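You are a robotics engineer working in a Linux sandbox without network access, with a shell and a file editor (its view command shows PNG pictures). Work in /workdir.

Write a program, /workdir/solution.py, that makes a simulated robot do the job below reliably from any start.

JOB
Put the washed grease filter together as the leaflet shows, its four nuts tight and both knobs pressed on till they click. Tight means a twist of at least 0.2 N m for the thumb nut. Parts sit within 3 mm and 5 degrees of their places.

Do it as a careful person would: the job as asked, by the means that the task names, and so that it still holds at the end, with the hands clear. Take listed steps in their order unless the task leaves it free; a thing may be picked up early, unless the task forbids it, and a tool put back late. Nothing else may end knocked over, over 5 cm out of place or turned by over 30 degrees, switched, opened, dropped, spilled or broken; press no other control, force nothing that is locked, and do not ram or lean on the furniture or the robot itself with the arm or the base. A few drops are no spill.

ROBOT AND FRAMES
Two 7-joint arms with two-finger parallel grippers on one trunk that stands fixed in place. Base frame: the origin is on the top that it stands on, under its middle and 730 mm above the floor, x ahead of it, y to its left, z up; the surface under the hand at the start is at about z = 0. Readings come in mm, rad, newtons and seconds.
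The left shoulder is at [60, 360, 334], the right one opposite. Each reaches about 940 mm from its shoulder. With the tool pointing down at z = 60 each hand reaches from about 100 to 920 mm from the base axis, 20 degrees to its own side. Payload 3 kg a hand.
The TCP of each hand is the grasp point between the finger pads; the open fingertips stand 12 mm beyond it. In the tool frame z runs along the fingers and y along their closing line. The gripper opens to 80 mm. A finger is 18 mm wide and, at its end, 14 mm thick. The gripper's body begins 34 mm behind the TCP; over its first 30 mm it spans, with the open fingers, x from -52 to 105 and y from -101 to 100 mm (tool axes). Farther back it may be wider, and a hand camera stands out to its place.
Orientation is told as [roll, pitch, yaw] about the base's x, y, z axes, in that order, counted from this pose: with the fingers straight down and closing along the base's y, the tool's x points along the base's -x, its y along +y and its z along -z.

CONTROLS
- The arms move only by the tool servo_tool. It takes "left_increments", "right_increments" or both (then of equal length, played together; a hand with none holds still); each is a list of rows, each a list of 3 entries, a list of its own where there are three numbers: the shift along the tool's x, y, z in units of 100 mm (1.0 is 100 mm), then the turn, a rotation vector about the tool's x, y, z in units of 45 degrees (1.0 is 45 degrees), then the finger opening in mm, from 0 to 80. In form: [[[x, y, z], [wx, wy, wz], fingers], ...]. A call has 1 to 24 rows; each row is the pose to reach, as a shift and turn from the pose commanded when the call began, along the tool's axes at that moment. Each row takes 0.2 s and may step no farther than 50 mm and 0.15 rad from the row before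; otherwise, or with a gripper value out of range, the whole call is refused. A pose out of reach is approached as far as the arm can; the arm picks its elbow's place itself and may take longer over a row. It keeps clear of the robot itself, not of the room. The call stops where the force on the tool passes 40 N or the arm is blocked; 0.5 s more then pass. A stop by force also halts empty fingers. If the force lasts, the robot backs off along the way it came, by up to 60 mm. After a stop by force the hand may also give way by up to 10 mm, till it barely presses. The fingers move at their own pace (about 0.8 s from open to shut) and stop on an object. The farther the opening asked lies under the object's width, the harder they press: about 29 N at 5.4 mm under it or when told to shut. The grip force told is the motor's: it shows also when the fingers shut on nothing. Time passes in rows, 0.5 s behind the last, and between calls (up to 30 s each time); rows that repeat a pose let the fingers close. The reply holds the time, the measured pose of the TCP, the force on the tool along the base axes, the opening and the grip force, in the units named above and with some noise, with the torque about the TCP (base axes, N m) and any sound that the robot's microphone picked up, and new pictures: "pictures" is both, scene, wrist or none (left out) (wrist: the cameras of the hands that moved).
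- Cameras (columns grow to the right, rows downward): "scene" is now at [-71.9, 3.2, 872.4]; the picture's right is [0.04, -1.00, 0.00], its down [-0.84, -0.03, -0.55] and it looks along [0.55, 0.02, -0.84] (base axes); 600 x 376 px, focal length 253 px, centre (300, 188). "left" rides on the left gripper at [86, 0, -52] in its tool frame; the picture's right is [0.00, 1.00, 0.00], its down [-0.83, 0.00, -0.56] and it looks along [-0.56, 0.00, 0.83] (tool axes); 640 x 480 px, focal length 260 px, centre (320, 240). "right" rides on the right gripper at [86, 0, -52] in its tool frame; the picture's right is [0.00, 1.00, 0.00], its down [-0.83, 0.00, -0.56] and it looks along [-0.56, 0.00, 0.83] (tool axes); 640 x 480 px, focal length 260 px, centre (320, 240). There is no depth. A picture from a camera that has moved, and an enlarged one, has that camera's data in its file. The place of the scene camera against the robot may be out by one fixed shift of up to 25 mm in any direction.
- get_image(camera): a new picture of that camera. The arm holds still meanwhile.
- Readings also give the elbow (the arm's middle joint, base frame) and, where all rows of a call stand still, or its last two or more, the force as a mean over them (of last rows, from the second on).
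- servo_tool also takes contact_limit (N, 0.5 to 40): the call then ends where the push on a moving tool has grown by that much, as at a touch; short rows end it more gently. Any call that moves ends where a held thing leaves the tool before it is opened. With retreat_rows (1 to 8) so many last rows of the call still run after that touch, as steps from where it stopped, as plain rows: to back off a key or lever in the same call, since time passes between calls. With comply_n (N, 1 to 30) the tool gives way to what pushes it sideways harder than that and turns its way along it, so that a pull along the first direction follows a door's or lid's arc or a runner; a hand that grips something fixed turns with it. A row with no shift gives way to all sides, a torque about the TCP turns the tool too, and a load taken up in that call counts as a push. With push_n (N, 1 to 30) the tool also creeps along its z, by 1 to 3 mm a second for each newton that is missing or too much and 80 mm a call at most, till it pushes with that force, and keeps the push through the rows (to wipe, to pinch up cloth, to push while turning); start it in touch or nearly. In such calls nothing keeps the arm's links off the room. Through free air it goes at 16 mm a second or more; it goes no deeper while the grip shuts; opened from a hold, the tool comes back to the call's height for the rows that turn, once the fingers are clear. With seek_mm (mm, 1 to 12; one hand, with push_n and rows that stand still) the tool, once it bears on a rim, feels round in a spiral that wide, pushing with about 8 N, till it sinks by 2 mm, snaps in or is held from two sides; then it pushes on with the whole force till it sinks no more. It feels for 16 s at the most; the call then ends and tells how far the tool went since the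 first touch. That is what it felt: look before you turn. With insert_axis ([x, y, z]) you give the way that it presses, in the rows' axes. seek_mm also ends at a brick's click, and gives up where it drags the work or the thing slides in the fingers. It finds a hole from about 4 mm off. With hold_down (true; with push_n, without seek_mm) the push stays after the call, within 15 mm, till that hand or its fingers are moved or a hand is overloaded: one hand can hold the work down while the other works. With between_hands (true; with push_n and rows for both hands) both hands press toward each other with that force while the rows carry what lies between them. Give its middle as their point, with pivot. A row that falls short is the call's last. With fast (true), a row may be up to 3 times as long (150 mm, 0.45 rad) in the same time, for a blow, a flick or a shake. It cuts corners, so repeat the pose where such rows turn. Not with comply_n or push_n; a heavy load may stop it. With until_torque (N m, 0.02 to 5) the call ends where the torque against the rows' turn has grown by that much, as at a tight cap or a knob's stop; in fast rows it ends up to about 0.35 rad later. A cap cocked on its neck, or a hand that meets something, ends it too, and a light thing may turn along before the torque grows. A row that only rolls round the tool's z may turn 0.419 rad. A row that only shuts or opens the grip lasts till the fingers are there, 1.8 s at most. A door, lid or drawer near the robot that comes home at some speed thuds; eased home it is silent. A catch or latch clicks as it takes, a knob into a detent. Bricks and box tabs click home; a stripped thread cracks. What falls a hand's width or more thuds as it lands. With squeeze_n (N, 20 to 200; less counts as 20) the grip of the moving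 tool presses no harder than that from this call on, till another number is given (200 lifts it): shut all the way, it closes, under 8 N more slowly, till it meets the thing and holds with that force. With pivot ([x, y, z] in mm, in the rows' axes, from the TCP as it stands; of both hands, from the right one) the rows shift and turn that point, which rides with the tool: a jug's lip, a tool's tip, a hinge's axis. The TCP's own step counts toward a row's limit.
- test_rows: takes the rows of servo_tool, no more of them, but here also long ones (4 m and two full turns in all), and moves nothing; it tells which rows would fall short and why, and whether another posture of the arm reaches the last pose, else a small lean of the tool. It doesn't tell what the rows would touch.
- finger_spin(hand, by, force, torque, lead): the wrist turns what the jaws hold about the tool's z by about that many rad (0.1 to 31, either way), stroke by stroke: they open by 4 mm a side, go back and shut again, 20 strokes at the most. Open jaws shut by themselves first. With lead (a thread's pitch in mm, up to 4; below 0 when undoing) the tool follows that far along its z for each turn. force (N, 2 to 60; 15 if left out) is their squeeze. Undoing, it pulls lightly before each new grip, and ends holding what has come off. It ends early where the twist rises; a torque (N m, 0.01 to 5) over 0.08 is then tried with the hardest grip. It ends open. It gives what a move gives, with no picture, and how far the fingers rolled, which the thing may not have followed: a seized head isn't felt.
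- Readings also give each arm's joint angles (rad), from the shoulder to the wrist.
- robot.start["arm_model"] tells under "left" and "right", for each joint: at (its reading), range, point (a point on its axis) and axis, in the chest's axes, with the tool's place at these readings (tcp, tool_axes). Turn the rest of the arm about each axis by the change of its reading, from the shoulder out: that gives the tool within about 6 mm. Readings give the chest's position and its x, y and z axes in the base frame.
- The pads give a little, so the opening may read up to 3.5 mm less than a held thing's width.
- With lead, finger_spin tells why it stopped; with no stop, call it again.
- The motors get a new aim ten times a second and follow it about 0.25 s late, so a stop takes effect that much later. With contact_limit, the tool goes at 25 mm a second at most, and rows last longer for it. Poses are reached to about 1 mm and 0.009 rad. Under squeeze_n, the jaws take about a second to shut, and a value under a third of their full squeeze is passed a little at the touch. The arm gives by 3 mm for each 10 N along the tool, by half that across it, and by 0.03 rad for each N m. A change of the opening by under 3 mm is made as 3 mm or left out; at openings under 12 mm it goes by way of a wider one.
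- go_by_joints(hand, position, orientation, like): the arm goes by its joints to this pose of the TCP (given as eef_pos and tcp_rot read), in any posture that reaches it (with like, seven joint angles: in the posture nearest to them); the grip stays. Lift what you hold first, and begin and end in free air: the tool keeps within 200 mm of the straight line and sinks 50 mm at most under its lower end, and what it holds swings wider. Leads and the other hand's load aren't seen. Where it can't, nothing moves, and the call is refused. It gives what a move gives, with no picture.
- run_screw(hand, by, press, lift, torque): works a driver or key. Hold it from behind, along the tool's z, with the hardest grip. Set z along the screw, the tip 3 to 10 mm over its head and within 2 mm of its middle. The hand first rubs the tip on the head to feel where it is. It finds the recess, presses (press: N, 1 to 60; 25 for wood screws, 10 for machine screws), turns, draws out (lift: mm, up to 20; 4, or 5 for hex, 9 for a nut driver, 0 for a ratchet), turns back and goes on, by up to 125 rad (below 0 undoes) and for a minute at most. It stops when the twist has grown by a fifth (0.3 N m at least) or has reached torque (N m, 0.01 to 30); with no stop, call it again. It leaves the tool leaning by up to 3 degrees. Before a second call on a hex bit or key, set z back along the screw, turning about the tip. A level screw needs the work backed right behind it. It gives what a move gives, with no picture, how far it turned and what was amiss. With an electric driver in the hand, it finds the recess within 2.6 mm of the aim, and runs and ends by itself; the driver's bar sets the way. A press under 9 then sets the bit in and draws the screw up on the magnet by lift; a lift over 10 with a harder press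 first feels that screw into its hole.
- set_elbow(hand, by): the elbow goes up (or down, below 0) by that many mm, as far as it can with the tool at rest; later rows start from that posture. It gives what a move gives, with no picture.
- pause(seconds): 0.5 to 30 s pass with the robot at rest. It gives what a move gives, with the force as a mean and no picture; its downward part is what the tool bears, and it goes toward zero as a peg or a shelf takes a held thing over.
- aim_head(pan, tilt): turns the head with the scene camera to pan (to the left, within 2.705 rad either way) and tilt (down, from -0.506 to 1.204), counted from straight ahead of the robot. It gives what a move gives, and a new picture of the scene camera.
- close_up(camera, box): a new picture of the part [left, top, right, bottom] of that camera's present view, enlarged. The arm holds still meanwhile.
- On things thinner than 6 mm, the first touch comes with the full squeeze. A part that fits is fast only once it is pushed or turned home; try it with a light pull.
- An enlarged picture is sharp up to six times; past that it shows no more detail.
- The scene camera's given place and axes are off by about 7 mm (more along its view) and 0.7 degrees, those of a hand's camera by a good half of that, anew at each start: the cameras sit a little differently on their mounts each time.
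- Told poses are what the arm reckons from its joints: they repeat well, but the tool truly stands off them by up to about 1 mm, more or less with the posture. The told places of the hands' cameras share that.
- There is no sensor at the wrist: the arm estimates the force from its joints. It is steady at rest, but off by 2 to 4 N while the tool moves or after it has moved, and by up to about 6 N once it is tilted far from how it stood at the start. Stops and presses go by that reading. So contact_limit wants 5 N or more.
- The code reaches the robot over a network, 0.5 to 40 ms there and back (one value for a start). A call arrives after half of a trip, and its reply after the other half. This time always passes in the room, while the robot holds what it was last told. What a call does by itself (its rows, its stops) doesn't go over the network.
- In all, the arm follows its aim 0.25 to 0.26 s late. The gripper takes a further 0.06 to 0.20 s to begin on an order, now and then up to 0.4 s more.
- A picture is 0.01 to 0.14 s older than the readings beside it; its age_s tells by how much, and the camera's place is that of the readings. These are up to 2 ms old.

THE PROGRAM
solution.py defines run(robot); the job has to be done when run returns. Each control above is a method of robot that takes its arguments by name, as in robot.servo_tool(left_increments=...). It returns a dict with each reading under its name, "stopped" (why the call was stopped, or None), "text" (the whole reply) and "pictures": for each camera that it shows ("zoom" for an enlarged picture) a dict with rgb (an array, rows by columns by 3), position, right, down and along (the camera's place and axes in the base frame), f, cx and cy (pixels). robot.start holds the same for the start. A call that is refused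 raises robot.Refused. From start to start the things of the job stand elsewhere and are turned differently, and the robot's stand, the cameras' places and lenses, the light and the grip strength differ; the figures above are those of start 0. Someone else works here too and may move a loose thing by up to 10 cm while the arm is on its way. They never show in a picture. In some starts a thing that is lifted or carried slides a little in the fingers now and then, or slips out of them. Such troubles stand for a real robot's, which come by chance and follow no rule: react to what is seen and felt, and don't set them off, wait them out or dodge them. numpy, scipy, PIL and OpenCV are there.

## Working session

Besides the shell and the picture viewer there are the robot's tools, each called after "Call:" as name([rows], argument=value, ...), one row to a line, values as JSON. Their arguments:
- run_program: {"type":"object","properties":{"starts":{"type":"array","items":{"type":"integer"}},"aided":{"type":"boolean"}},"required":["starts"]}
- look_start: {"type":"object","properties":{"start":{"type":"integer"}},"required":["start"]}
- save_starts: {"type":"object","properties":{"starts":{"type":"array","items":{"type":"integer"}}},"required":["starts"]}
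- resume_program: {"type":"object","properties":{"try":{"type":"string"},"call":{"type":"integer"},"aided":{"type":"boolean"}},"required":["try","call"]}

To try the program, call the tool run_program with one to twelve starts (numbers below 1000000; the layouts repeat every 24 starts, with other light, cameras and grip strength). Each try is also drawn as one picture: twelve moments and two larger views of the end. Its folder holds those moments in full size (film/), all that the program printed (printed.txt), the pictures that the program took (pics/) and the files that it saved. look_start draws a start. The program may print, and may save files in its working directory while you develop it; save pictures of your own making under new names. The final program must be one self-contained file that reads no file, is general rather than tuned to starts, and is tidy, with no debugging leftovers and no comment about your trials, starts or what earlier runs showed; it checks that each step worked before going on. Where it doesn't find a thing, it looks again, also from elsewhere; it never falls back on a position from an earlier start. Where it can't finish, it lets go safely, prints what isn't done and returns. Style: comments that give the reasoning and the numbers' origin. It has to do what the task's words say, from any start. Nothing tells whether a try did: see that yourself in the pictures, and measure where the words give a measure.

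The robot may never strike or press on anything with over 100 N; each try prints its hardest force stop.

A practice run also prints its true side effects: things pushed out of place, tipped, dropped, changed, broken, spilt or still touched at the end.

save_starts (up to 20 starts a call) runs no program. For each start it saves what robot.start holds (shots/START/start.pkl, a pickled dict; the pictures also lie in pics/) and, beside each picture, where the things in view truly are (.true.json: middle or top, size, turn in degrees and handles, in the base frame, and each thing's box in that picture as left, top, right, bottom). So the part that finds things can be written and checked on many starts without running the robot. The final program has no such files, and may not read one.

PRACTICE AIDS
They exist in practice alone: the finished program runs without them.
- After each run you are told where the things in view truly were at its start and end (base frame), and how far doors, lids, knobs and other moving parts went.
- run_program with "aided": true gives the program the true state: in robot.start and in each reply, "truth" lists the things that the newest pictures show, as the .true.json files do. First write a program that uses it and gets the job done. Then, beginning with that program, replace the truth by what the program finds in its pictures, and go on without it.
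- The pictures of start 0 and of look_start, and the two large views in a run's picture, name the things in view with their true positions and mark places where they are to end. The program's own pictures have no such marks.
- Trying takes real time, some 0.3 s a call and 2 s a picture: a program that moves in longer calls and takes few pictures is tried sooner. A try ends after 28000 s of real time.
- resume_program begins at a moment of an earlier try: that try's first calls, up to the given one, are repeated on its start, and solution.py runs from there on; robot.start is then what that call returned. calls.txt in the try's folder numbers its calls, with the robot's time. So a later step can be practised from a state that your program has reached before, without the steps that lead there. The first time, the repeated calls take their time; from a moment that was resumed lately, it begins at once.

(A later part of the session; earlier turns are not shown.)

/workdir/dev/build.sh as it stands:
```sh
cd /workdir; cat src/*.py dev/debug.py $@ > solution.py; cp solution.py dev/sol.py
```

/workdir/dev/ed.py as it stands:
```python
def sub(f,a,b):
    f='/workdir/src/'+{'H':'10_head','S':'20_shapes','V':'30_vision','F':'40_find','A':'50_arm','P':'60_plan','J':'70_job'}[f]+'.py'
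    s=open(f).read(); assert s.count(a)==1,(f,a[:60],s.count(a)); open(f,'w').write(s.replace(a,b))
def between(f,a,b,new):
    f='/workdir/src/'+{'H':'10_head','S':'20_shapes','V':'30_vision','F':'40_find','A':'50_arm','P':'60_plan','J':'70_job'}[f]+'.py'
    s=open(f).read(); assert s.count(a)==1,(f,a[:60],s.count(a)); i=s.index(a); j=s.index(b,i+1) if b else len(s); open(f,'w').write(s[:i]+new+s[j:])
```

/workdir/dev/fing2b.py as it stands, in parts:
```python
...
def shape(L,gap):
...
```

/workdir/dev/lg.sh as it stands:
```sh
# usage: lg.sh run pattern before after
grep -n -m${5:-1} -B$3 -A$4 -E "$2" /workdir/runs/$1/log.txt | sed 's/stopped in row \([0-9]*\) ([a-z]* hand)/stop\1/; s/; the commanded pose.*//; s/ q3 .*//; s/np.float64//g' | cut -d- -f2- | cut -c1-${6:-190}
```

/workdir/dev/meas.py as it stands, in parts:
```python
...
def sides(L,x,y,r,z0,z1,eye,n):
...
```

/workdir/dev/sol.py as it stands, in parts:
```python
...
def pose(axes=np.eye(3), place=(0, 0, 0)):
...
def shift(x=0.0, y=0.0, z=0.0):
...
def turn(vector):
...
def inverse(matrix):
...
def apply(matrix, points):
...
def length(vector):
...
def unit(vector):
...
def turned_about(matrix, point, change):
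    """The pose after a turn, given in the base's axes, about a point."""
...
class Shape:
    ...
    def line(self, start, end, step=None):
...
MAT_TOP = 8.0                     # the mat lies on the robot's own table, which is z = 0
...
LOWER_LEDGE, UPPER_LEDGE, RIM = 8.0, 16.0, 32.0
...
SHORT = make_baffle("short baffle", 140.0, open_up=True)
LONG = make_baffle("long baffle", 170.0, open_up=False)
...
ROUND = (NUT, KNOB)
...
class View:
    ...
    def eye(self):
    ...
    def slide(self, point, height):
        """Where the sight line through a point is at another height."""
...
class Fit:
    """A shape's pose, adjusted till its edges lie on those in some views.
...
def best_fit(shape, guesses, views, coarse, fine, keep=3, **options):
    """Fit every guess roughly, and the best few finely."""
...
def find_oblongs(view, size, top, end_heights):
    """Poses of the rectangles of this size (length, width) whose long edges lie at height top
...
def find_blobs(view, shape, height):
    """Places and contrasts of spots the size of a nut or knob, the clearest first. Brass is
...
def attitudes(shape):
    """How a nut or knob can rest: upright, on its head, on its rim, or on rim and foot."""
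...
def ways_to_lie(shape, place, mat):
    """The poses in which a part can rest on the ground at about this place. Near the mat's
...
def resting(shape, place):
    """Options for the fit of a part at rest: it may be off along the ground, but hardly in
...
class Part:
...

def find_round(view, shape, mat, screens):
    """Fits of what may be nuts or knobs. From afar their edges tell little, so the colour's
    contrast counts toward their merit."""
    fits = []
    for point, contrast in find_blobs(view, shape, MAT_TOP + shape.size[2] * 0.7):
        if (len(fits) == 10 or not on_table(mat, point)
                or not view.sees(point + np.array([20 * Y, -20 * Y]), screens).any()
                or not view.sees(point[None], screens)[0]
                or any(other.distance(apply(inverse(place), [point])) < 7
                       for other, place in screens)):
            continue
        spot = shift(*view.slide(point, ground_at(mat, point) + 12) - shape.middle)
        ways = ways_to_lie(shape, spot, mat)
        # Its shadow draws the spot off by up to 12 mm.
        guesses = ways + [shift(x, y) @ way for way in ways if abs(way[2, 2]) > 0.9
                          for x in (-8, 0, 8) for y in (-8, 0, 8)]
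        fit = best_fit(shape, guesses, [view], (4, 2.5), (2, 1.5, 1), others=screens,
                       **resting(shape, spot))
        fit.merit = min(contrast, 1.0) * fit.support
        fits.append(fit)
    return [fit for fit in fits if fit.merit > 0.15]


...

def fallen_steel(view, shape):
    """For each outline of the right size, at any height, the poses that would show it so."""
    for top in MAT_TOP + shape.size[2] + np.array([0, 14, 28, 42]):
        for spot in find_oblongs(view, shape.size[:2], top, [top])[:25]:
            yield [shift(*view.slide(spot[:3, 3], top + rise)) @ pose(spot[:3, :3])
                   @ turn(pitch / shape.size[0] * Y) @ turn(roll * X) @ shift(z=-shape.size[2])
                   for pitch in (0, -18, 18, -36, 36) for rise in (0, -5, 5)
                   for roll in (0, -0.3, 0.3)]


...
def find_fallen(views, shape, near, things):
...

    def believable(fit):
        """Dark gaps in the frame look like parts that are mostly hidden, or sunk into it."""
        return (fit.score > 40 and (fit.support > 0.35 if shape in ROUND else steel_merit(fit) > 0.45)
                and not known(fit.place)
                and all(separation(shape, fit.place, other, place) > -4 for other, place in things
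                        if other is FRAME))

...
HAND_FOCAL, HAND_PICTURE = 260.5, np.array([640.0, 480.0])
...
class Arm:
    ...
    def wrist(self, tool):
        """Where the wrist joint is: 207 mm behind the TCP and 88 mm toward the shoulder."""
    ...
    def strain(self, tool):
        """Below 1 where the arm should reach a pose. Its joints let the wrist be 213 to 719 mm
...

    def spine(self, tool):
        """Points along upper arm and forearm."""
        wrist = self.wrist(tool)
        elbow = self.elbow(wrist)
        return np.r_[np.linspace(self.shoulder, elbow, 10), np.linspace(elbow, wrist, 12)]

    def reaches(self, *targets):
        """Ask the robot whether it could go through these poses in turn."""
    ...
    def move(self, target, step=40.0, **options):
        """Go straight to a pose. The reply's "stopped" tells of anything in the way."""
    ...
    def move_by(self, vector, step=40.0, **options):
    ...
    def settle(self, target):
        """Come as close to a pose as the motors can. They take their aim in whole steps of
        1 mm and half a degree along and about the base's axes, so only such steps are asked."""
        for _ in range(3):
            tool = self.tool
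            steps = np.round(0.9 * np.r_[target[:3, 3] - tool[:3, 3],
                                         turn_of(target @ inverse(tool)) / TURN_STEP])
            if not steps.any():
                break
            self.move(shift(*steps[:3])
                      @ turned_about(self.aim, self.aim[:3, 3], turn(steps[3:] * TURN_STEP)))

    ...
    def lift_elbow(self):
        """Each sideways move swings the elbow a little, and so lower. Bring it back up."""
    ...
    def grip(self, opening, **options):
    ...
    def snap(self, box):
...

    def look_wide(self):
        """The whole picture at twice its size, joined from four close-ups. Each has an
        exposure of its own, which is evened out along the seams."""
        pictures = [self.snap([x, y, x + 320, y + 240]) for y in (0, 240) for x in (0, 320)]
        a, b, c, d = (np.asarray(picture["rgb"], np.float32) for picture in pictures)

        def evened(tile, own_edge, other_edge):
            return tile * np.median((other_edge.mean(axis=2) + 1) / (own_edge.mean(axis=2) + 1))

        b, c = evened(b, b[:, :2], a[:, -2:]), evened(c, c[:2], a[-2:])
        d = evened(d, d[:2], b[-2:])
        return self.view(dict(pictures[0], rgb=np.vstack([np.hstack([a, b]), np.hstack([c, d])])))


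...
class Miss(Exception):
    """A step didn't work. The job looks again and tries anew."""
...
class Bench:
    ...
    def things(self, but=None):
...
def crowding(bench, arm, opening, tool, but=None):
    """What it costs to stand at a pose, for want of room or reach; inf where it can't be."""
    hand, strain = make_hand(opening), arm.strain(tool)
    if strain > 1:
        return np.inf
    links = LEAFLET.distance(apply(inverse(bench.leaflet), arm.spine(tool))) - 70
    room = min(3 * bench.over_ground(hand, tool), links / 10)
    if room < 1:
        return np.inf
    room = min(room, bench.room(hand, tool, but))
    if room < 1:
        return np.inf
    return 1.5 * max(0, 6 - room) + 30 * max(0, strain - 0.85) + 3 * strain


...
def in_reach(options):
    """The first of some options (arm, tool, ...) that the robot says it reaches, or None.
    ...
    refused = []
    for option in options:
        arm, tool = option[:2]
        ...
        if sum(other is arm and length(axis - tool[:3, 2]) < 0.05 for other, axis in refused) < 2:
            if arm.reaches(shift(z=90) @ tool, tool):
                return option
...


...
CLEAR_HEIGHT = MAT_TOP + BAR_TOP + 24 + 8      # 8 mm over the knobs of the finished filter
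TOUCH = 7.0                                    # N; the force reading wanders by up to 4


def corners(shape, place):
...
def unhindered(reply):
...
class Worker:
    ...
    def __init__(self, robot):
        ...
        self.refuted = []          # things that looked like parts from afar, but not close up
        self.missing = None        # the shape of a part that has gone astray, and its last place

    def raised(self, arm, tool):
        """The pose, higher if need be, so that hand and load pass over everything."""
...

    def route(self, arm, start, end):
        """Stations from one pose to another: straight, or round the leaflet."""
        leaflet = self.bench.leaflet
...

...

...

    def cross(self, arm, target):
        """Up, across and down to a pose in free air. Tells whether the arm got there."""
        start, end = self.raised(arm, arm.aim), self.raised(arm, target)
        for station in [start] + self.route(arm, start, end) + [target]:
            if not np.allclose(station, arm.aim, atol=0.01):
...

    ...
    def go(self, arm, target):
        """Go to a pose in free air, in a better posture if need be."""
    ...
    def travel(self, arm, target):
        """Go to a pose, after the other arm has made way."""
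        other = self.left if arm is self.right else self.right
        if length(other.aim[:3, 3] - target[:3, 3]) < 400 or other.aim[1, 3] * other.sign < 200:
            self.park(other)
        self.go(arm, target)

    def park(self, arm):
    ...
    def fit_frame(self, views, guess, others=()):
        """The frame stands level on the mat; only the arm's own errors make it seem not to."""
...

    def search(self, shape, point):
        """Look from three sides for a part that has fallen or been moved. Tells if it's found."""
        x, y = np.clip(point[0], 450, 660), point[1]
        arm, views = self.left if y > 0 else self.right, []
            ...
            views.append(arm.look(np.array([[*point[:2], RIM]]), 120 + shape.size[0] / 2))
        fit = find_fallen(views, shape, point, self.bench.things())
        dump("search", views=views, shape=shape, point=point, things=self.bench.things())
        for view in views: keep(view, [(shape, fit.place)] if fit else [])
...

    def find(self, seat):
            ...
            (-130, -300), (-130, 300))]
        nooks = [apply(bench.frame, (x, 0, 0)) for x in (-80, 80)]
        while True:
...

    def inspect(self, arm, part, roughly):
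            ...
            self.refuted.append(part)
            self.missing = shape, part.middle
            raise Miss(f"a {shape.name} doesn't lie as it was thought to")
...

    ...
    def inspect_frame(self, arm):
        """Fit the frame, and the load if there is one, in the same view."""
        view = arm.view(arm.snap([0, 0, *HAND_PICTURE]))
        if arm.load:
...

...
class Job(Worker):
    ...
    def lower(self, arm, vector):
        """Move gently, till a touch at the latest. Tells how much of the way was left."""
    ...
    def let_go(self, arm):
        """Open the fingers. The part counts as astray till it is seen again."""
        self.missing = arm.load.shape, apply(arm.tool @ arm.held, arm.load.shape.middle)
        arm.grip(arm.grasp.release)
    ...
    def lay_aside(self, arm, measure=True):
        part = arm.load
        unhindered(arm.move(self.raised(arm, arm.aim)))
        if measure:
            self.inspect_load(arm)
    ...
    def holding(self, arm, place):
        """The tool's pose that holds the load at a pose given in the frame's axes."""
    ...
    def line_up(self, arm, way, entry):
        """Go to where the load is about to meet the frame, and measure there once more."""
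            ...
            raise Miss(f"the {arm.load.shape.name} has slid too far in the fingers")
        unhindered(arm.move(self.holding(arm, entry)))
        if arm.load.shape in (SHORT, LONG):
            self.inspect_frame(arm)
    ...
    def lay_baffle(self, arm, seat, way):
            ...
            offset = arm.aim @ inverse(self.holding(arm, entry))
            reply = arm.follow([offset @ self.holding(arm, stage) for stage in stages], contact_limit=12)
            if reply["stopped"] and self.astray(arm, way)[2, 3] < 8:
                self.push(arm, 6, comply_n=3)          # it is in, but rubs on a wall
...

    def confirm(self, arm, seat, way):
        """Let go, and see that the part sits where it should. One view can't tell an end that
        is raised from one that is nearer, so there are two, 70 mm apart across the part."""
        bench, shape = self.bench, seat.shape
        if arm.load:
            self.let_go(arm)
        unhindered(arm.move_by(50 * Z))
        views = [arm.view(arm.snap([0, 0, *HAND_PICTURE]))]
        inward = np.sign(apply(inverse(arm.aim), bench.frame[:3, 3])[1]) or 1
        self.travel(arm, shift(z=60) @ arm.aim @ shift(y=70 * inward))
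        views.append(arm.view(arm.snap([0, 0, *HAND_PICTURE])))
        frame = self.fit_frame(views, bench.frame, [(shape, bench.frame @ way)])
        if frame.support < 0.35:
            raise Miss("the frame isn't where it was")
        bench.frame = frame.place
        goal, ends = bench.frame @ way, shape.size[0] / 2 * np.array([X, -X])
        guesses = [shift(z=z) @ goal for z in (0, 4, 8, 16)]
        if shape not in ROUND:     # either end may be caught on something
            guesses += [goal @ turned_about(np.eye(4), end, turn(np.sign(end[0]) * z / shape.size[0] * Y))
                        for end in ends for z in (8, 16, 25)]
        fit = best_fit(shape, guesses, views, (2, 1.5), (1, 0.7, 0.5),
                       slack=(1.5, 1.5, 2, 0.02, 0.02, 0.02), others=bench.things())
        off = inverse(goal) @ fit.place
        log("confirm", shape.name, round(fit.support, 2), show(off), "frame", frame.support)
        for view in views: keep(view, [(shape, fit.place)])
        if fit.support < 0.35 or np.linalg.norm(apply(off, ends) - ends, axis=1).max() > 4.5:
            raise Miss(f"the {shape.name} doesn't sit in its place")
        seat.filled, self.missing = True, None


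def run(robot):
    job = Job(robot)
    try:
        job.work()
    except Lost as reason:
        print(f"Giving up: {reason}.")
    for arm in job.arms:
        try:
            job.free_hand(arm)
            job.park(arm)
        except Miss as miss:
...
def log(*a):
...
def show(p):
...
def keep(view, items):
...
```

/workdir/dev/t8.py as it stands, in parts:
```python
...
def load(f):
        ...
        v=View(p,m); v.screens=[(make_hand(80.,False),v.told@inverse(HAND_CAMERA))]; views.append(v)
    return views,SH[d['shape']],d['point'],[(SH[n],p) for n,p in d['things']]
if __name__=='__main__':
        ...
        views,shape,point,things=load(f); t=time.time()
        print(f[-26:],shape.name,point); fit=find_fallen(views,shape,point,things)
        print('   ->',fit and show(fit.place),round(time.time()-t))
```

```bash
cd /workdir/dev; (python3 t8.py ../runs/025*/*.pkl ../runs/029_start{3,9,10,11}/*.pkl ../runs/029_start7/search{016,155}.pkl > /tmp/t8_old.txt 2>&1); grep -a -E "search|->" /tmp/t8_old.txt | paste - - | cut -c1-170
```

```text
s/025_start0/search022.pkl short baffle [ 382.3  -233.41   89.51]	   0 >> s/025_start0/search022.pkl short baffle [ 382.3  -233.41   89.51]
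   -> (393.6 -232.8 7.7|0.8 0.5 88.9) 45	  45 >>    -> (393.6 -232.8 7.7|0.8 0.5 88.9) 45
s/025_start0/search057.pkl long baffle [470.31 296.66  89.8 ]	  45 >> s/025_start0/search057.pkl long baffle [470.31 296.66  89.8 ]
   -> (462.0 296.0 8.0|-0.6 -0.6 89.3) 45	  90 >>    -> (462.0 296.0 8.0|-0.6 -0.6 89.3) 45
s/025_start0/search149.pkl knob [380.28  20.64  68.13]	  90 >> s/025_start0/search149.pkl knob [380.28  20.64  68.13]
   -> (377.8 23.6 56.5|69.0 8.6 5.7) 39	 128 >>    -> (377.8 23.6 56.5|69.0 8.6 5.7) 39
s/025_start0/search153.pkl knob [525.47 -90.76  17.77]	 128 >> s/025_start0/search153.pkl knob [525.47 -90.76  17.77]
   -> None 32	 161 >>    -> None 32
s/025_start0/search169.pkl knob [379.29  27.46  68.15]	 161 >> s/025_start0/search169.pkl knob [379.29  27.46  68.15]
   -> (376.6 4.3 56.6|59.6 33.7 -12.9) 39	 199 >>    -> (376.6 4.3 56.6|59.6 33.7 -12.9) 39
s/025_start1/search123.pkl thumb nut [645.99 430.09  92.2 ]	 199 >> s/025_start1/search123.pkl thumb nut [645.99 430.09  92.2 ]
   -> (645.8 440.4 8.8|1.5 -7.9 0.0) 6	 206 >>    -> (645.8 440.4 8.8|1.5 -7.9 0.0) 6
s/025_start2/search120.pkl thumb nut [457.2  459.51  91.3 ]	 206 >> s/025_start2/search120.pkl thumb nut [457.2  459.51  91.3 ]
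   -> (462.5 446.8 10.0|-5.4 -9.3 -0.3) 7	 212 >>    -> (462.5 446.8 10.0|-5.4 -9.3 -0.3) 7
s/025_start2/search125.pkl thumb nut [458.8  449.09  90.4 ]	 212 >> s/025_start2/search125.pkl thumb nut [458.8  449.09  90.4 ]
   -> (440.5 418.4 22.2|178.0 -0.0 1.4) 7	 219 >>    -> (440.5 418.4 22.2|178.0 -0.0 1.4) 7
s/025_start4/search066.pkl long baffle [440.15 131.76  15.65]	 219 >> s/025_start4/search066.pkl long baffle [440.15 131.76  15.65]
   -> (527.6 109.1 7.6|-1.2 -2.2 87.0) 47	 265 >>    -> (527.6 109.1 7.6|-1.2 -2.2 87.0) 47
s/025_start5/search042.pkl short baffle [ 356.23 -383.96   89.4 ]	 265 >> s/025_start5/search042.pkl short baffle [ 356.23 -383.96   89.4 ]
   -> (372.7 -393.8 7.6|0.4 0.2 42.0) 42	 307 >>    -> (372.7 -393.8 7.6|0.4 0.2 42.0) 42
s/025_start5/search104.pkl clamp bar [639.89  26.92  85.7 ]	 307 >> s/025_start5/search104.pkl clamp bar [639.89  26.92  85.7 ]
   -> (640.1 28.2 7.3|3.1 2.4 91.3) 80	 387 >>    -> (640.1 28.2 7.3|3.1 2.4 91.3) 80
s/025_start5/search139.pkl thumb nut [648.27 169.66  24.78]	 387 >> s/025_start5/search139.pkl thumb nut [648.27 169.66  24.78]
   -> (635.7 163.4 8.7|1.2 -2.5 -0.1) 8	 395 >>    -> (635.7 163.4 8.7|1.2 -2.5 -0.1) 8
s/025_start5/search144.pkl thumb nut [611.29 110.27  92.1 ]	 395 >> s/025_start5/search144.pkl thumb nut [611.29 110.27  92.1 ]
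   -> (629.6 145.7 8.7|1.7 -6.1 -0.0) 8	 403 >>    -> (629.6 145.7 8.7|1.7 -6.1 -0.0) 8
s/025_start5/search152.pkl thumb nut [ 517.32 -107.51   67.53]	 403 >> s/025_start5/search152.pkl thumb nut [ 517.32 -107.51   67.53]
   -> (521.0 -111.0 49.5|-3.5 -6.7 2.7) 10	 414 >>    -> (521.0 -111.0 49.5|-3.5 -6.7 2.7) 10
s/025_start8/search022.pkl short baffle [ 530.93 -358.13   15.07]	 414 >> s/025_start8/search022.pkl short baffle [ 530.93 -358.13   15.07]
   -> (452.5 -376.6 6.5|0.0 0.8 86.2) 45	 459 >>    -> (452.5 -376.6 6.5|0.0 0.8 86.2) 45
s/025_start8/search110.pkl clamp bar [359.56 -84.27  57.02]	 459 >> s/025_start8/search110.pkl clamp bar [359.56 -84.27  57.02]
   -> (359.5 -88.5 54.0|-4.1 4.0 89.7) 95	 553 >>    -> (359.5 -88.5 54.0|-4.1 4.0 89.7) 95
s/025_start8/search129.pkl thumb nut [432.22 328.72  20.8 ]	 553 >> s/025_start8/search129.pkl thumb nut [432.22 328.72  20.8 ]
   -> (431.8 331.7 8.5|2.2 -4.8 -0.0) 8	 562 >>    -> (431.8 331.7 8.5|2.2 -4.8 -0.0) 8
s/025_start8/search148.pkl thumb nut [512.96 392.51  13.18]	 562 >> s/025_start8/search148.pkl thumb nut [512.96 392.51  13.18]
   -> (512.8 381.0 13.1|-89.2 -4.2 4.2) 10	 571 >>    -> (512.8 381.0 13.1|-89.2 -4.2 4.2) 10
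```

```bash
tail -5 /tmp/t8_old.txt | cut -c1-250; cd /workdir; ls runs/029*/*.pkl; cat dev/util.py | head -20
```

```text
                             ~~~~^^^
  File "/workdir/dev/t8.py", line 5, in load
    d=pickle.load(open(f,'rb'))
                  ~~~~^^^^^^^^
FileNotFoundError: [Errno 2] No such file or directory: '../runs/029_start3/*.pkl'
runs/029_start10/search062.pkl
runs/029_start11/search091.pkl
runs/029_start11/search127.pkl
runs/029_start7/search016.pkl
runs/029_start7/search155.pkl
runs/029_start9/search086.pkl
runs/029_start9/search116.pkl
import json,glob,cv2,numpy as np,time
from sol import *
from mont import mont
np.set_printoptions(precision=2,suppress=True,linewidth=160)
def pic(f):
    c=json.load(open(f[:-4]+'.json')); c['rgb']=cv2.imread(f)[:,:,::-1]; return c
def things(s):
    seen={}
    for f in glob.glob(f'/workdir/shots/{s}/pics/*.true.json'):
        for t in json.load(open(f))['things']: seen[(t['name'],tuple(t['centre']))]=t
    return [t for k,t in sorted(seen.items())]
def mosaic(run,k):
    t=[pic(f'/workdir/runs/{run}/pics/{k+i:03d}_zoom.png') for i in range(4)]
    c=dict(t[0]); r=[x['rgb'].astype(np.float32) for x in t]
    def g(a,b): return np.median((a.mean(-1)+1)/(b.mean(-1)+1))
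    r[1]*=g(r[0][:,-2:],r[1][:,:2]); r[2]*=g(r[0][-2:],r[2][:2]); r[3]*=g(r[1][-2:],r[3][:2])
    c['rgb']=np.vstack([np.hstack(r[:2]),np.hstack(r[2:])]); return View(c)
def draw(view,items,im=None):
    if im is None: im=np.clip(view.rgb[:,:,::-1],0,255).astype(np.uint8).copy()
    for sh,pl in items:
```

```bash
cd /workdir; cp -r src src_029; cat > /tmp/e.py <<'E'
from ed import *
between('F','def fallen_steel(view, shape):','    def believable(fit):','''def fallen_steel(view, shape, near):
    """For each outline of the right size, at any height: how well it is borne out, and the
    poses that would show it so."""
    for top in MAT_TOP + shape.size[2] + np.array([0, 14, 28, 42]):
        for spot in find_oblongs(view, shape.size[:2], top, [top])[:25]:
            if length(spot[:2, 3] - near[:2]) < SCATTER:
                guesses = [shift(*view.slide(spot[:3, 3], top + rise)) @ pose(spot[:3, :3])
                           @ turn(pitch / shape.size[0] * Y) @ turn(roll * X) @ shift(z=-shape.size[2])
                           for pitch in (0, -18, 18, -36, 36) for rise in (0, -5, 5)
                           for roll in (0, -0.3, 0.3)]
                yield Fit(shape, guesses[0], [view], (2, 1.5)).support, guesses


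def fallen_round(view, shape, near):
    """For each spot of the right colour: how well a part's outline is borne out there, and the
    poses along its sight line."""
    ways = [way @ shift(*-shape.middle) for way in attitudes(shape)]
    for point, _ in find_blobs(view, shape, MAT_TOP + RIM):
        if length(point[:2] - near[:2]) < SCATTER:
            fit = best_fit(shape, with_shadow([shift(*point) @ way for way in ways]), [view],
                           (4, 2.5), (2, 1.5))
            yield fit.support, [shift(*view.slide(fit.middle, height)) @ way
                                for height in range(12, 75, 7) for way in ways]


def find_fallen(views, shape, last, things):
    """The fit of a part that lies at or round its last pose, on whatever it fell on; or None.
    Its height and tilt are unknown, so it takes views from several sides. Known things don't
    count."""
    def known(place):
        return any(other is shape and length(apply(at, shape.middle) - apply(place, shape.middle)) < 9
                   and (shape in ROUND or abs(at[:3, 0] @ place[:3, 0]) > 0.99) for other, at in things)

    finder, count = (fallen_round, 10) if shape in ROUND else (fallen_steel, 24)
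    starts = [start for view in views for start in finder(view, shape, last[:3, 3])
              if not any(map(known, start[1]))]
    starts.append((1.0, [shift(x, y) @ last for x in (0, -4, 4) for y in (0, -4, 4)]))
    fits = [best_fit(shape, guesses, views, (3, 2), (2, 1.5, 1, 0.7), keep=4, others=things)
            for _, guesses in sorted(starts, key=lambda start: -start[0])[:count]]
    log("fallen", [(round(f.support, 2), round(f.score), show(f.place)) for f in sorted(fits, key=lambda f: -f.score)[:3]])

''')
sub('F','''def find_round(view, shape, mat, screens):''','''def with_shadow(ways):
    """More guesses for a nut or knob, since its shadow draws its spot off by up to 12 mm."""
    return ways + [shift(x, y) @ way for way in ways if abs(way[2, 2]) > 0.9
                   for x in (-8, 0, 8) for y in (-8, 0, 8) if x or y]


def find_round(view, shape, mat, screens):''')
between('F','        ways = ways_to_lie(shape, spot, mat)\n        # Its shadow','        fit.merit = min(contrast','''        fit = best_fit(shape, with_shadow(ways_to_lie(shape, spot, mat)), [view], (4, 2.5),
                       (2, 1.5, 1), others=screens, **resting(shape, spot))
''')
sub('F','def fallen_steel(view, shape, near):','''SCATTER = 200.0                    # mm: twice as far as someone may move a part


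def fallen_steel(view, shape, near):''')
between('J','    def search(self, shape, point):','        x, y = np.clip','''    def search(self, shape, last):
        """Look from three sides for a part that has fallen or been moved. Tells if it's found."""
        point = apply(last, shape.middle)
''')
sub('J','find_fallen(views, shape, point, self','find_fallen(views, shape, last, self')
sub('J','shape=shape, point=point,','shape=shape, point=last,')
sub('J','nooks = [apply(bench.frame, (x, 0, 0)) for x in (-80, 80)]','nooks = [bench.frame @ shift(x) for x in (-80, 80)]')
sub('J','self.missing = shape, part.middle','self.missing = shape, part.place')
sub('J','self.missing = arm.load.shape, apply(arm.tool @ arm.held, arm.load.shape.middle)','self.missing = arm.load.shape, arm.tool @ arm.held')
sub('J','and its last place','and its last pose')

# near the shoulder
sub('A','    def spine(self, tool):','''    def eased(self, tool):
        """The pose, farther out if need be: close to its shoulder the arm is in its own way."""
        outward = unit((tool[:3, 3] - self.shoulder) * (1, 1, 0))
        while length(self.wrist(tool) - self.shoulder) < 240:
            tool = shift(*10 * outward) @ tool
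        return tool

    def spine(self, tool):''')
between('J','    def route(self, arm, start, end):','        """Stations from one','''    def rise(self, arm):
        """Up over everything. Where that leads outward, the first 25 mm still go straight."""
        top = self.raised(arm, arm.aim)
        if arm.eased(top) is not top and top[2, 3] > arm.aim[2, 3] + 25:
            unhindered(arm.move_by(25 * Z))
        if not np.allclose(arm.eased(top), arm.aim, atol=0.01):
            unhindered(arm.move(arm.eased(top)))
            arm.lift_elbow()

    def route(self, arm, start, end):
''')
sub('J','''        start, end = self.raised(arm, arm.aim), self.raised(arm, target)
        for station in [start] + self.route(arm, start, end) + [target]:''','''        self.rise(arm)
        for station in self.route(arm, arm.aim, arm.eased(self.raised(arm, target))) + [target]:''')
sub('J','''        """Go to a pose, after the other arm has made way."""''','''        """Go to a pose, or near it, after the other arm has made way."""''')
sub('J','''            self.park(other)
        self.go(arm, target)''','''            self.park(other)
        self.go(arm, arm.eased(target))''')
sub('J','''        unhindered(arm.move(self.raised(arm, arm.aim)))
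        if measure:''','''        self.rise(arm)
        if measure:''')
sub('P','arm.reaches(shift(z=90) @ tool, tool)','arm.reaches(arm.eased(shift(z=90) @ tool), tool)')
sub('P','''    return 1.5 * max(0, 6 - room)''','''    strain = max(strain, arm.strain(shift(z=60) @ tool))       # it has to rise from there
    return 1.5 * max(0, 6 - room)''')

# guarded approach, wider retries
sub('J','''        unhindered(arm.move(self.holding(arm, entry)))
        if arm.load.shape in (SHORT, LONG):''','''        unhindered(arm.move(self.holding(arm, entry), 6.0, contact_limit=BRUSH))
        if arm.load.shape in (SHORT, LONG):''')
sub('J','for stage in stages], contact_limit=12)','for stage in stages],\n                               contact_limit=BRUSH)')
sub('J','''TOUCH = 7.0                                    # N; the force reading wanders by up to 4
''','''TOUCH = 7.0                                    # N; the force reading wanders by up to 4
BRUSH = 12.0                                   # N; more than a part meets that only rubs
''')
sub('J','''        for _ in range(3):
            self.line_up(arm, way, entry)
            self.lower(arm, -(seat.lead_in + 5) * Z)''','''        for along in (0, 4, -4):   # the frame's ends show little, so it may be off lengthwise
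            self.line_up(arm, way, shift(along) @ entry)
            self.lower(arm, -(seat.lead_in + 5) * Z)''')

between('J','    def confirm(self, arm, seat, way):','def run(robot):','''    def confirm(self, arm, seat, way):
        """Let go, and see that the part sits where it should. One view can't tell an end that
        is raised from one that is nearer, so there are two, 70 mm apart across the part, and
        more if those leave a doubt."""
        if arm.load:
            self.let_go(arm)
        unhindered(arm.move_by(50 * Z))
        views, above = [arm.look_all()], arm.aim
        inward = np.sign(apply(inverse(above), self.bench.frame[:3, 3])[1]) or 1
        for step in ((0, 70 * inward, -60), (-70, 0, -100), (0, -50 * inward, -80)):
            self.travel(arm, above @ shift(*step))
            views.append(arm.look_all())
            if self.sits(seat.shape, way, views[-2:]):
                seat.filled, self.missing = True, None
                return
        raise Miss(f"the {seat.shape.name} doesn't sit in its place")

    def sits(self, shape, way, views):
        """Whether some views show a part at its seat. What the fits are off by is allowed for:
        a part that is caught on something is at least 8 mm too high, and a nut or knob at the
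        right height can't be beside its stud or pin by less than 11 mm."""
        bench = self.bench
        frame = self.fit_frame(views, bench.frame, [(shape, bench.frame @ way)])
        if frame.support < 0.35:
            return False
        bench.frame = frame.place
        goal, ends = bench.frame @ way, shape.size[0] / 2 * np.array([X, -X])
        guesses = [shift(z=z) @ goal for z in (0, 4, 8, 16)]
        if shape in ROUND:
            guesses += [shift(x, y) @ goal for x in (-4, 0, 4) for y in (-4, 0, 4) if x or y]
        else:                      # either end may be caught
            guesses += [goal @ turned_about(np.eye(4), end, turn(np.sign(end[0]) * z / shape.size[0] * Y))
                        for end in ends for z in (8, 16, 25)]
        fit = best_fit(shape, guesses, views, (2, 1.5), (1, 0.7, 0.5),
                       slack=(1.5, 1.5, 2, 0.02, 0.02, 0.02), others=bench.things())
        log("confirm", shape.name, round(fit.support, 2), show(inverse(goal) @ fit.place), "frame", frame.support)
        for view in views: keep(view, [(shape, fit.place)])
        off = np.abs(apply(inverse(goal) @ fit.place, ends) - ends)
        return fit.support > 0.35 and (off < ((7, 7, 4.5) if shape in ROUND else (4.5, 3.5, 4.5))).all()


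''')
sub('J','view = arm.view(arm.snap([0, 0, *HAND_PICTURE]))','view = arm.look_all()')
sub('A','    def look_wide(self):','''    def look_all(self):
        return self.view(self.snap([0, 0, *HAND_PICTURE]))

    def look_wide(self):''')
E
PYTHONPATH=dev python3 /tmp/e.py && sh dev/build.sh && cd dev && sed -i "s/return views,SH\[d\['shape'\]\],d\['point'\],/return views,SH[d['shape']],(d['point'] if np.ndim(d['point'])==2 else shift(*d['point']+(0,0,200))),/; s/shape.name,point);/shape.name,point[:3,3]);/" t8.py && (timeout 550 python3 t8.py ../runs/025_start0/search1*.pkl ../runs/025_start[125]/search1[2-9]*.pkl ../runs/025_start8/search1[24]*.pkl ../runs/029_start7/search155.pkl ../runs/029_start11/search127.pkl 2>&1 | grep -a -v ">>" | cut -c1-220); for s in 3 6 7 9 10 11; do grep -a -h -E "confirm (short|long)" ../runs/029_start$s/log.txt | sed 's/.*confirm //; s/ baffle//; s/ frame.*//' | tr '\n' ';'; echo; done
```

```text
s/025_start0/search149.pkl knob [380.28  20.64 268.13]
  43 fallen [(0.44, 71, '(377.7 23.4 56.5|68.0 8.8 5.8)'), (0.45, 30, '(403.0 177.6 33.8|103.5 0.7 0.6)'), (0.33, 14, '(491.5 27.9 41.1|-1.7 60.7 1.1)')]
   -> (377.7 23.4 56.5|68.0 8.8 5.8) 43
s/025_start0/search153.pkl knob [525.47 -90.76 217.77]
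  85 fallen [(0.65, 35, '(489.9 25.0 11.8|-67.4 -2.2 1.3)'), (0.63, 34, '(490.6 24.8 12.1|-67.9 -2.0 1.2)'), (0.48, 25, '(493.9 1.0 28.4|106.7 1.4 1.5)')]
   -> None 42
s/025_start0/search169.pkl knob [379.29  27.46 268.15]
 131 fallen [(0.45, 75, '(376.7 4.3 56.7|59.6 33.4 -12.6)'), (0.44, 73, '(376.8 4.3 56.8|65.8 17.7 11.7)'), (0.58, 34, '(421.9 -5.1 14.8|-87.8 0.4 -0.4)')]
   -> (376.7 4.3 56.7|59.6 33.4 -12.6) 46
s/025_start1/search123.pkl thumb nut [645.99 430.09 292.2 ]
 140 fallen [(0.65, 125, '(645.7 440.6 8.8|2.0 -7.4 -0.1)'), (0.64, 124, '(645.7 440.5 8.8|1.8 -7.5 0.1)'), (0.64, 124, '(645.7 440.5 8.8|1.9 -7.5 0.1)')]
   -> (645.7 440.6 8.8|2.0 -7.4 -0.1) 9
s/025_start2/search120.pkl thumb nut [457.2  459.51 291.3 ]
 149 fallen [(0.58, 102, '(462.4 446.9 9.9|-5.1 -9.0 -0.4)'), (0.58, 101, '(462.4 446.8 9.7|-5.7 -9.0 -0.3)'), (0.58, 101, '(462.4 446.8 9.8|-5.7 -9.0 -0.3)')]
   -> (462.4 446.9 9.9|-5.1 -9.0 -0.4) 9
s/025_start2/search125.pkl thumb nut [458.8  449.09 290.4 ]
 158 fallen [(0.6, 166, '(440.5 418.4 22.2|178.2 -0.0 1.0)'), (0.6, 166, '(440.5 418.3 22.2|177.5 -0.0 1.8)'), (0.59, 161, '(440.5 418.4 22.6|178.7 -0.1 3.7)')]
   -> (440.5 418.4 22.2|178.2 -0.0 1.0) 9
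s/025_start5/search139.pkl thumb nut [648.27 169.66 224.78]
 167 fallen [(0.72, 151, '(635.7 163.4 8.7|1.1 -2.4 0.0)'), (0.72, 151, '(635.7 163.4 8.7|1.2 -2.5 -0.1)'), (0.72, 151, '(635.7 163.4 8.7|1.1 -2.4 0.0)')]
   -> (635.7 163.4 8.7|1.1 -2.4 0.0) 9
s/025_start5/search144.pkl thumb nut [611.29 110.27 292.1 ]
 176 fallen [(0.75, 161, '(629.5 145.7 8.7|1.5 -5.6 -0.0)'), (0.75, 160, '(629.0 145.5 8.8|1.1 -4.0 -0.0)'), (0.75, 160, '(629.0 145.5 8.8|1.1 -4.0 -0.0)')]
   -> (629.5 145.7 8.7|1.5 -5.6 -0.0) 9
s/025_start5/search152.pkl thumb nut [ 517.32 -107.51  267.53]
 187 fallen [(0.7, 135, '(520.8 -110.9 49.4|-3.0 -5.8 -0.1)'), (0.7, 134, '(521.0 -110.6 49.5|-2.1 -6.6 -0.3)'), (0.7, 134, '(520.4 -109.7 49.8|1.2 -4.7 -0.1)')]
   -> (520.8 -110.9 49.4|-3.0 -5.8 -0.1) 12
s/025_start8/search129.pkl thumb nut [432.22 328.72 220.8 ]
 197 fallen [(0.66, 130, '(431.8 331.9 8.5|3.0 -4.8 -0.2)'), (0.66, 130, '(431.8 331.6 8.4|1.8 -5.0 0.0)'), (0.66, 130, '(431.6 331.8 8.5|2.4 -4.3 -0.1)')]
   -> (431.8 331.9 8.5|3.0 -4.8 -0.2) 9
s/025_start8/search148.pkl thumb nut [512.96 392.51 213.18]
 208 fallen [(0.48, 81, '(512.8 381.0 13.1|-89.5 -4.3 4.2)'), (0.47, 79, '(512.8 381.0 13.2|-89.5 -4.2 4.0)'), (0.39, 40, '(511.2 380.0 18.1|-89.7 -4.1 4.1)')]
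   -> (512.8 381.0 13.1|-89.5 -4.3 4.2) 11
s/029_start7/search155.pkl knob [368.81  25.99 265.18]
 253 fallen [(0.77, 234, '(368.1 24.5 48.1|0.3 0.7 0.0)'), (0.77, 234, '(368.1 24.5 48.1|0.3 0.7 0.0)'), (0.77, 234, '(368.0 24.5 48.1|0.3 0.8 0.0)')]
   -> (368.1 24.5 48.1|0.3 0.7 0.0) 45
/029_start11/search127.pkl thumb nut [401.21 243.69 291.4 ]
 263 fallen [(0.72, 151, '(409.3 296.9 7.9|2.1 -4.6 0.0)'), (0.72, 150, '(409.4 297.0 7.8|2.5 -4.8 0.2)'), (0.72, 149, '(409.6 297.3 7.8|3.5 -5.4 -0.1)')]
   -> (409.3 296.9 7.9|2.1 -4.6 0.0) 9
short 0.69 (0.0 -0.4 0.4|0.2 -0.1 0.1);short 0.67 (0.4 0.6 -0.1|0.3 -0.3 -0.1);short 0.7 (-0.1 -0.3 0.1|0.1 -0.5 0.0);short 0.69 (0.7 -0.2 0.8|-0.0 -0.1 0.1);short 0.64 (-0.1 -0.4 0.5|0.1 -0.4 0.0);long 0.68 (-0.8 -0.0 1.0|0.5 1.0 0.1);long 0.65 (-0.1 -0.5 1.4|-0.4 0.2 -0.1);long 0.63 (-0.0 -0.5 0.6|-0.4 0.6 0.1);long 0.68 (1.3 -0.6 1.1|0.6 -0.9 -0.3);
short 0.72 (0.4 -0.0 0.2|0.1 -0.3 0.3);short 0.65 (-0.4 0.3 -0.1|0.1 -0.0 -0.3);short 0.68 (-1.1 -0.6 0.8|-0.3 -0.4 0.2);short 0.66 (0.2 0.8 -1.4|0.4 -0.7 -0.5);short 0.61 (-0.5 -0.2 0.5|-0.2 0.2 0.1);long 0.58 (-1.0 0.7 0.3|0.0 -0.3 0.0);long 0.71 (-0.9 -0.0 1.0|-0.3 -0.0 0.3);long 0.62 (-0.1 -0.3 0.9|-0.0 0.1 0.1);long 0.75 (-1.2 0.5 0.1|-0.3 0.6 -0.3);
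short 0.6 (-0.0 0.2 0.5|-0.1 -0.4 0.1);short 0.59 (0.2 0.4 -0.2|1.2 -0.3 0.0);short 0.6 (0.9 0.9 -1.5|1.0 -1.2 -0.2);short 0.62 (-0.5 -0.1 0.3|-0.6 -0.1 0.2);short 0.55 (-0.2 -0.1 -0.6|-0.6 -0.9 -0.2);long 0.66 (-0.5 -0.5 0.4|-0.6 1.0 -0.1);long 0.69 (-1.2 -0.9 -0.7|-0.3 0.9 -0.2);long 0.65 (-0.7 0.4 -0.0|-0.5 0.8 0.1);long 0.68 (0.4 0.3 0.3|-0.3 -0.3 -0.0);
short 0.63 (-0.6 -0.6 0.1|0.3 0.3 0.2);short 0.62 (1.3 0.7 0.2|0.8 0.1 0.1);short 0.62 (-0.2 0.2 0.0|0.5 -0.5 0.4);short 0.61 (0.7 0.6 1.2|-0.4 -0.1 -0.0);short 0.59 (0.6 0.1 -0.2|0.3 -0.3 -0.0);long 0.66 (-0.1 -0.0 -0.6|0.1 0.1 0.1);long 0.72 (-1.0 -0.4 1.1|-0.5 1.1 -0.2);long 0.74 (-1.2 0.1 -0.2|0.0 0.8 0.0);long 0.64 (-1.0 -0.1 2.0|-0.8 0.2 0.1);
short 0.69 (-0.9 -0.7 0.7|-0.1 -0.1 -0.0);short 0.64 (0.7 0.4 0.7|0.0 -0.2 -0.1);short 0.71 (-1.9 -0.6 1.3|-0.5 -0.2 0.1);short 0.59 (0.0 -0.8 0.2|-0.1 0.8 -0.0);short 0.57 (0.6 -0.3 0.9|0.2 0.0 -0.0);long 0.7 (0.2 -0.3 0.2|-0.1 0.8 0.3);long 0.73 (-0.2 -0.0 -0.3|-0.3 -0.2 -0.0);long 0.73 (0.5 0.4 0.2|-0.5 0.6 0.4);long 0.72 (-0.6 0.8 0.9|-0.2 0.6 -0.3);
short 0.74 (1.2 -0.1 -0.4|0.1 0.1 0.0);short 0.66 (-0.0 0.8 -0.2|0.0 -0.4 -0.1);short 0.74 (-0.6 0.5 -0.7|-0.1 -0.9 -0.4);short 0.66 (-0.3 -0.3 0.7|0.2 0.2 -0.1);short 0.67 (1.0 -0.2 -0.1|0.2 -0.1 -0.1);long 0.74 (-0.7 0.9 -0.3|0.4 0.2 -0.0);long 0.67 (-0.4 0.5 1.8|-0.3 0.1 0.1);long 0.66 (-1.1 -0.0 1.3|-0.0 -0.3 -0.1);long 0.61 (-1.5 -0.2 2.5|-0.3 1.7 -0.6);long 0.7 (-0.4 0.6 -0.4|1.0 0.9 -0.1);
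```

```bash
cd /workdir; PYTHONPATH=dev python3 - <<'E'
from ed import *
sub('J','(4.5, 3.5, 4.5)','(4.5, 3, 4.5)')
E
cat > dev/r9.py <<'E'
_run = run
def run(robot):
    rng = np.random.default_rng(int(robot.start["pictures"]["scene"]["rgb"].astype(np.int64).sum()))
    drops = {int(rng.integers(0, 5)), int(rng.integers(5, 11)), int(rng.integers(11, 17))}
    log("drops", drops)
    plain = Job.inspect_frame
    def inspect_frame(self, arm):
        k = sum(s.filled for s in self.bench.seats)
        if arm.load and k in drops:
            drops.remove(k)
            arm.move(shift(*rng.uniform(-30, 30, 2)) @ turned_about(arm.aim, arm.aim[:3, 3], turn(rng.uniform(-.4, .4) * Z)))
            arm.grip(arm.grasp.width + 14); arm.grip(0)
            raise Miss("TEST DROP")
        return plain(self, arm)
    Job.inspect_frame = inspect_frame
    _run(robot)
E
sh dev/build.sh dev/r9.py
```

```text
(no output)
```

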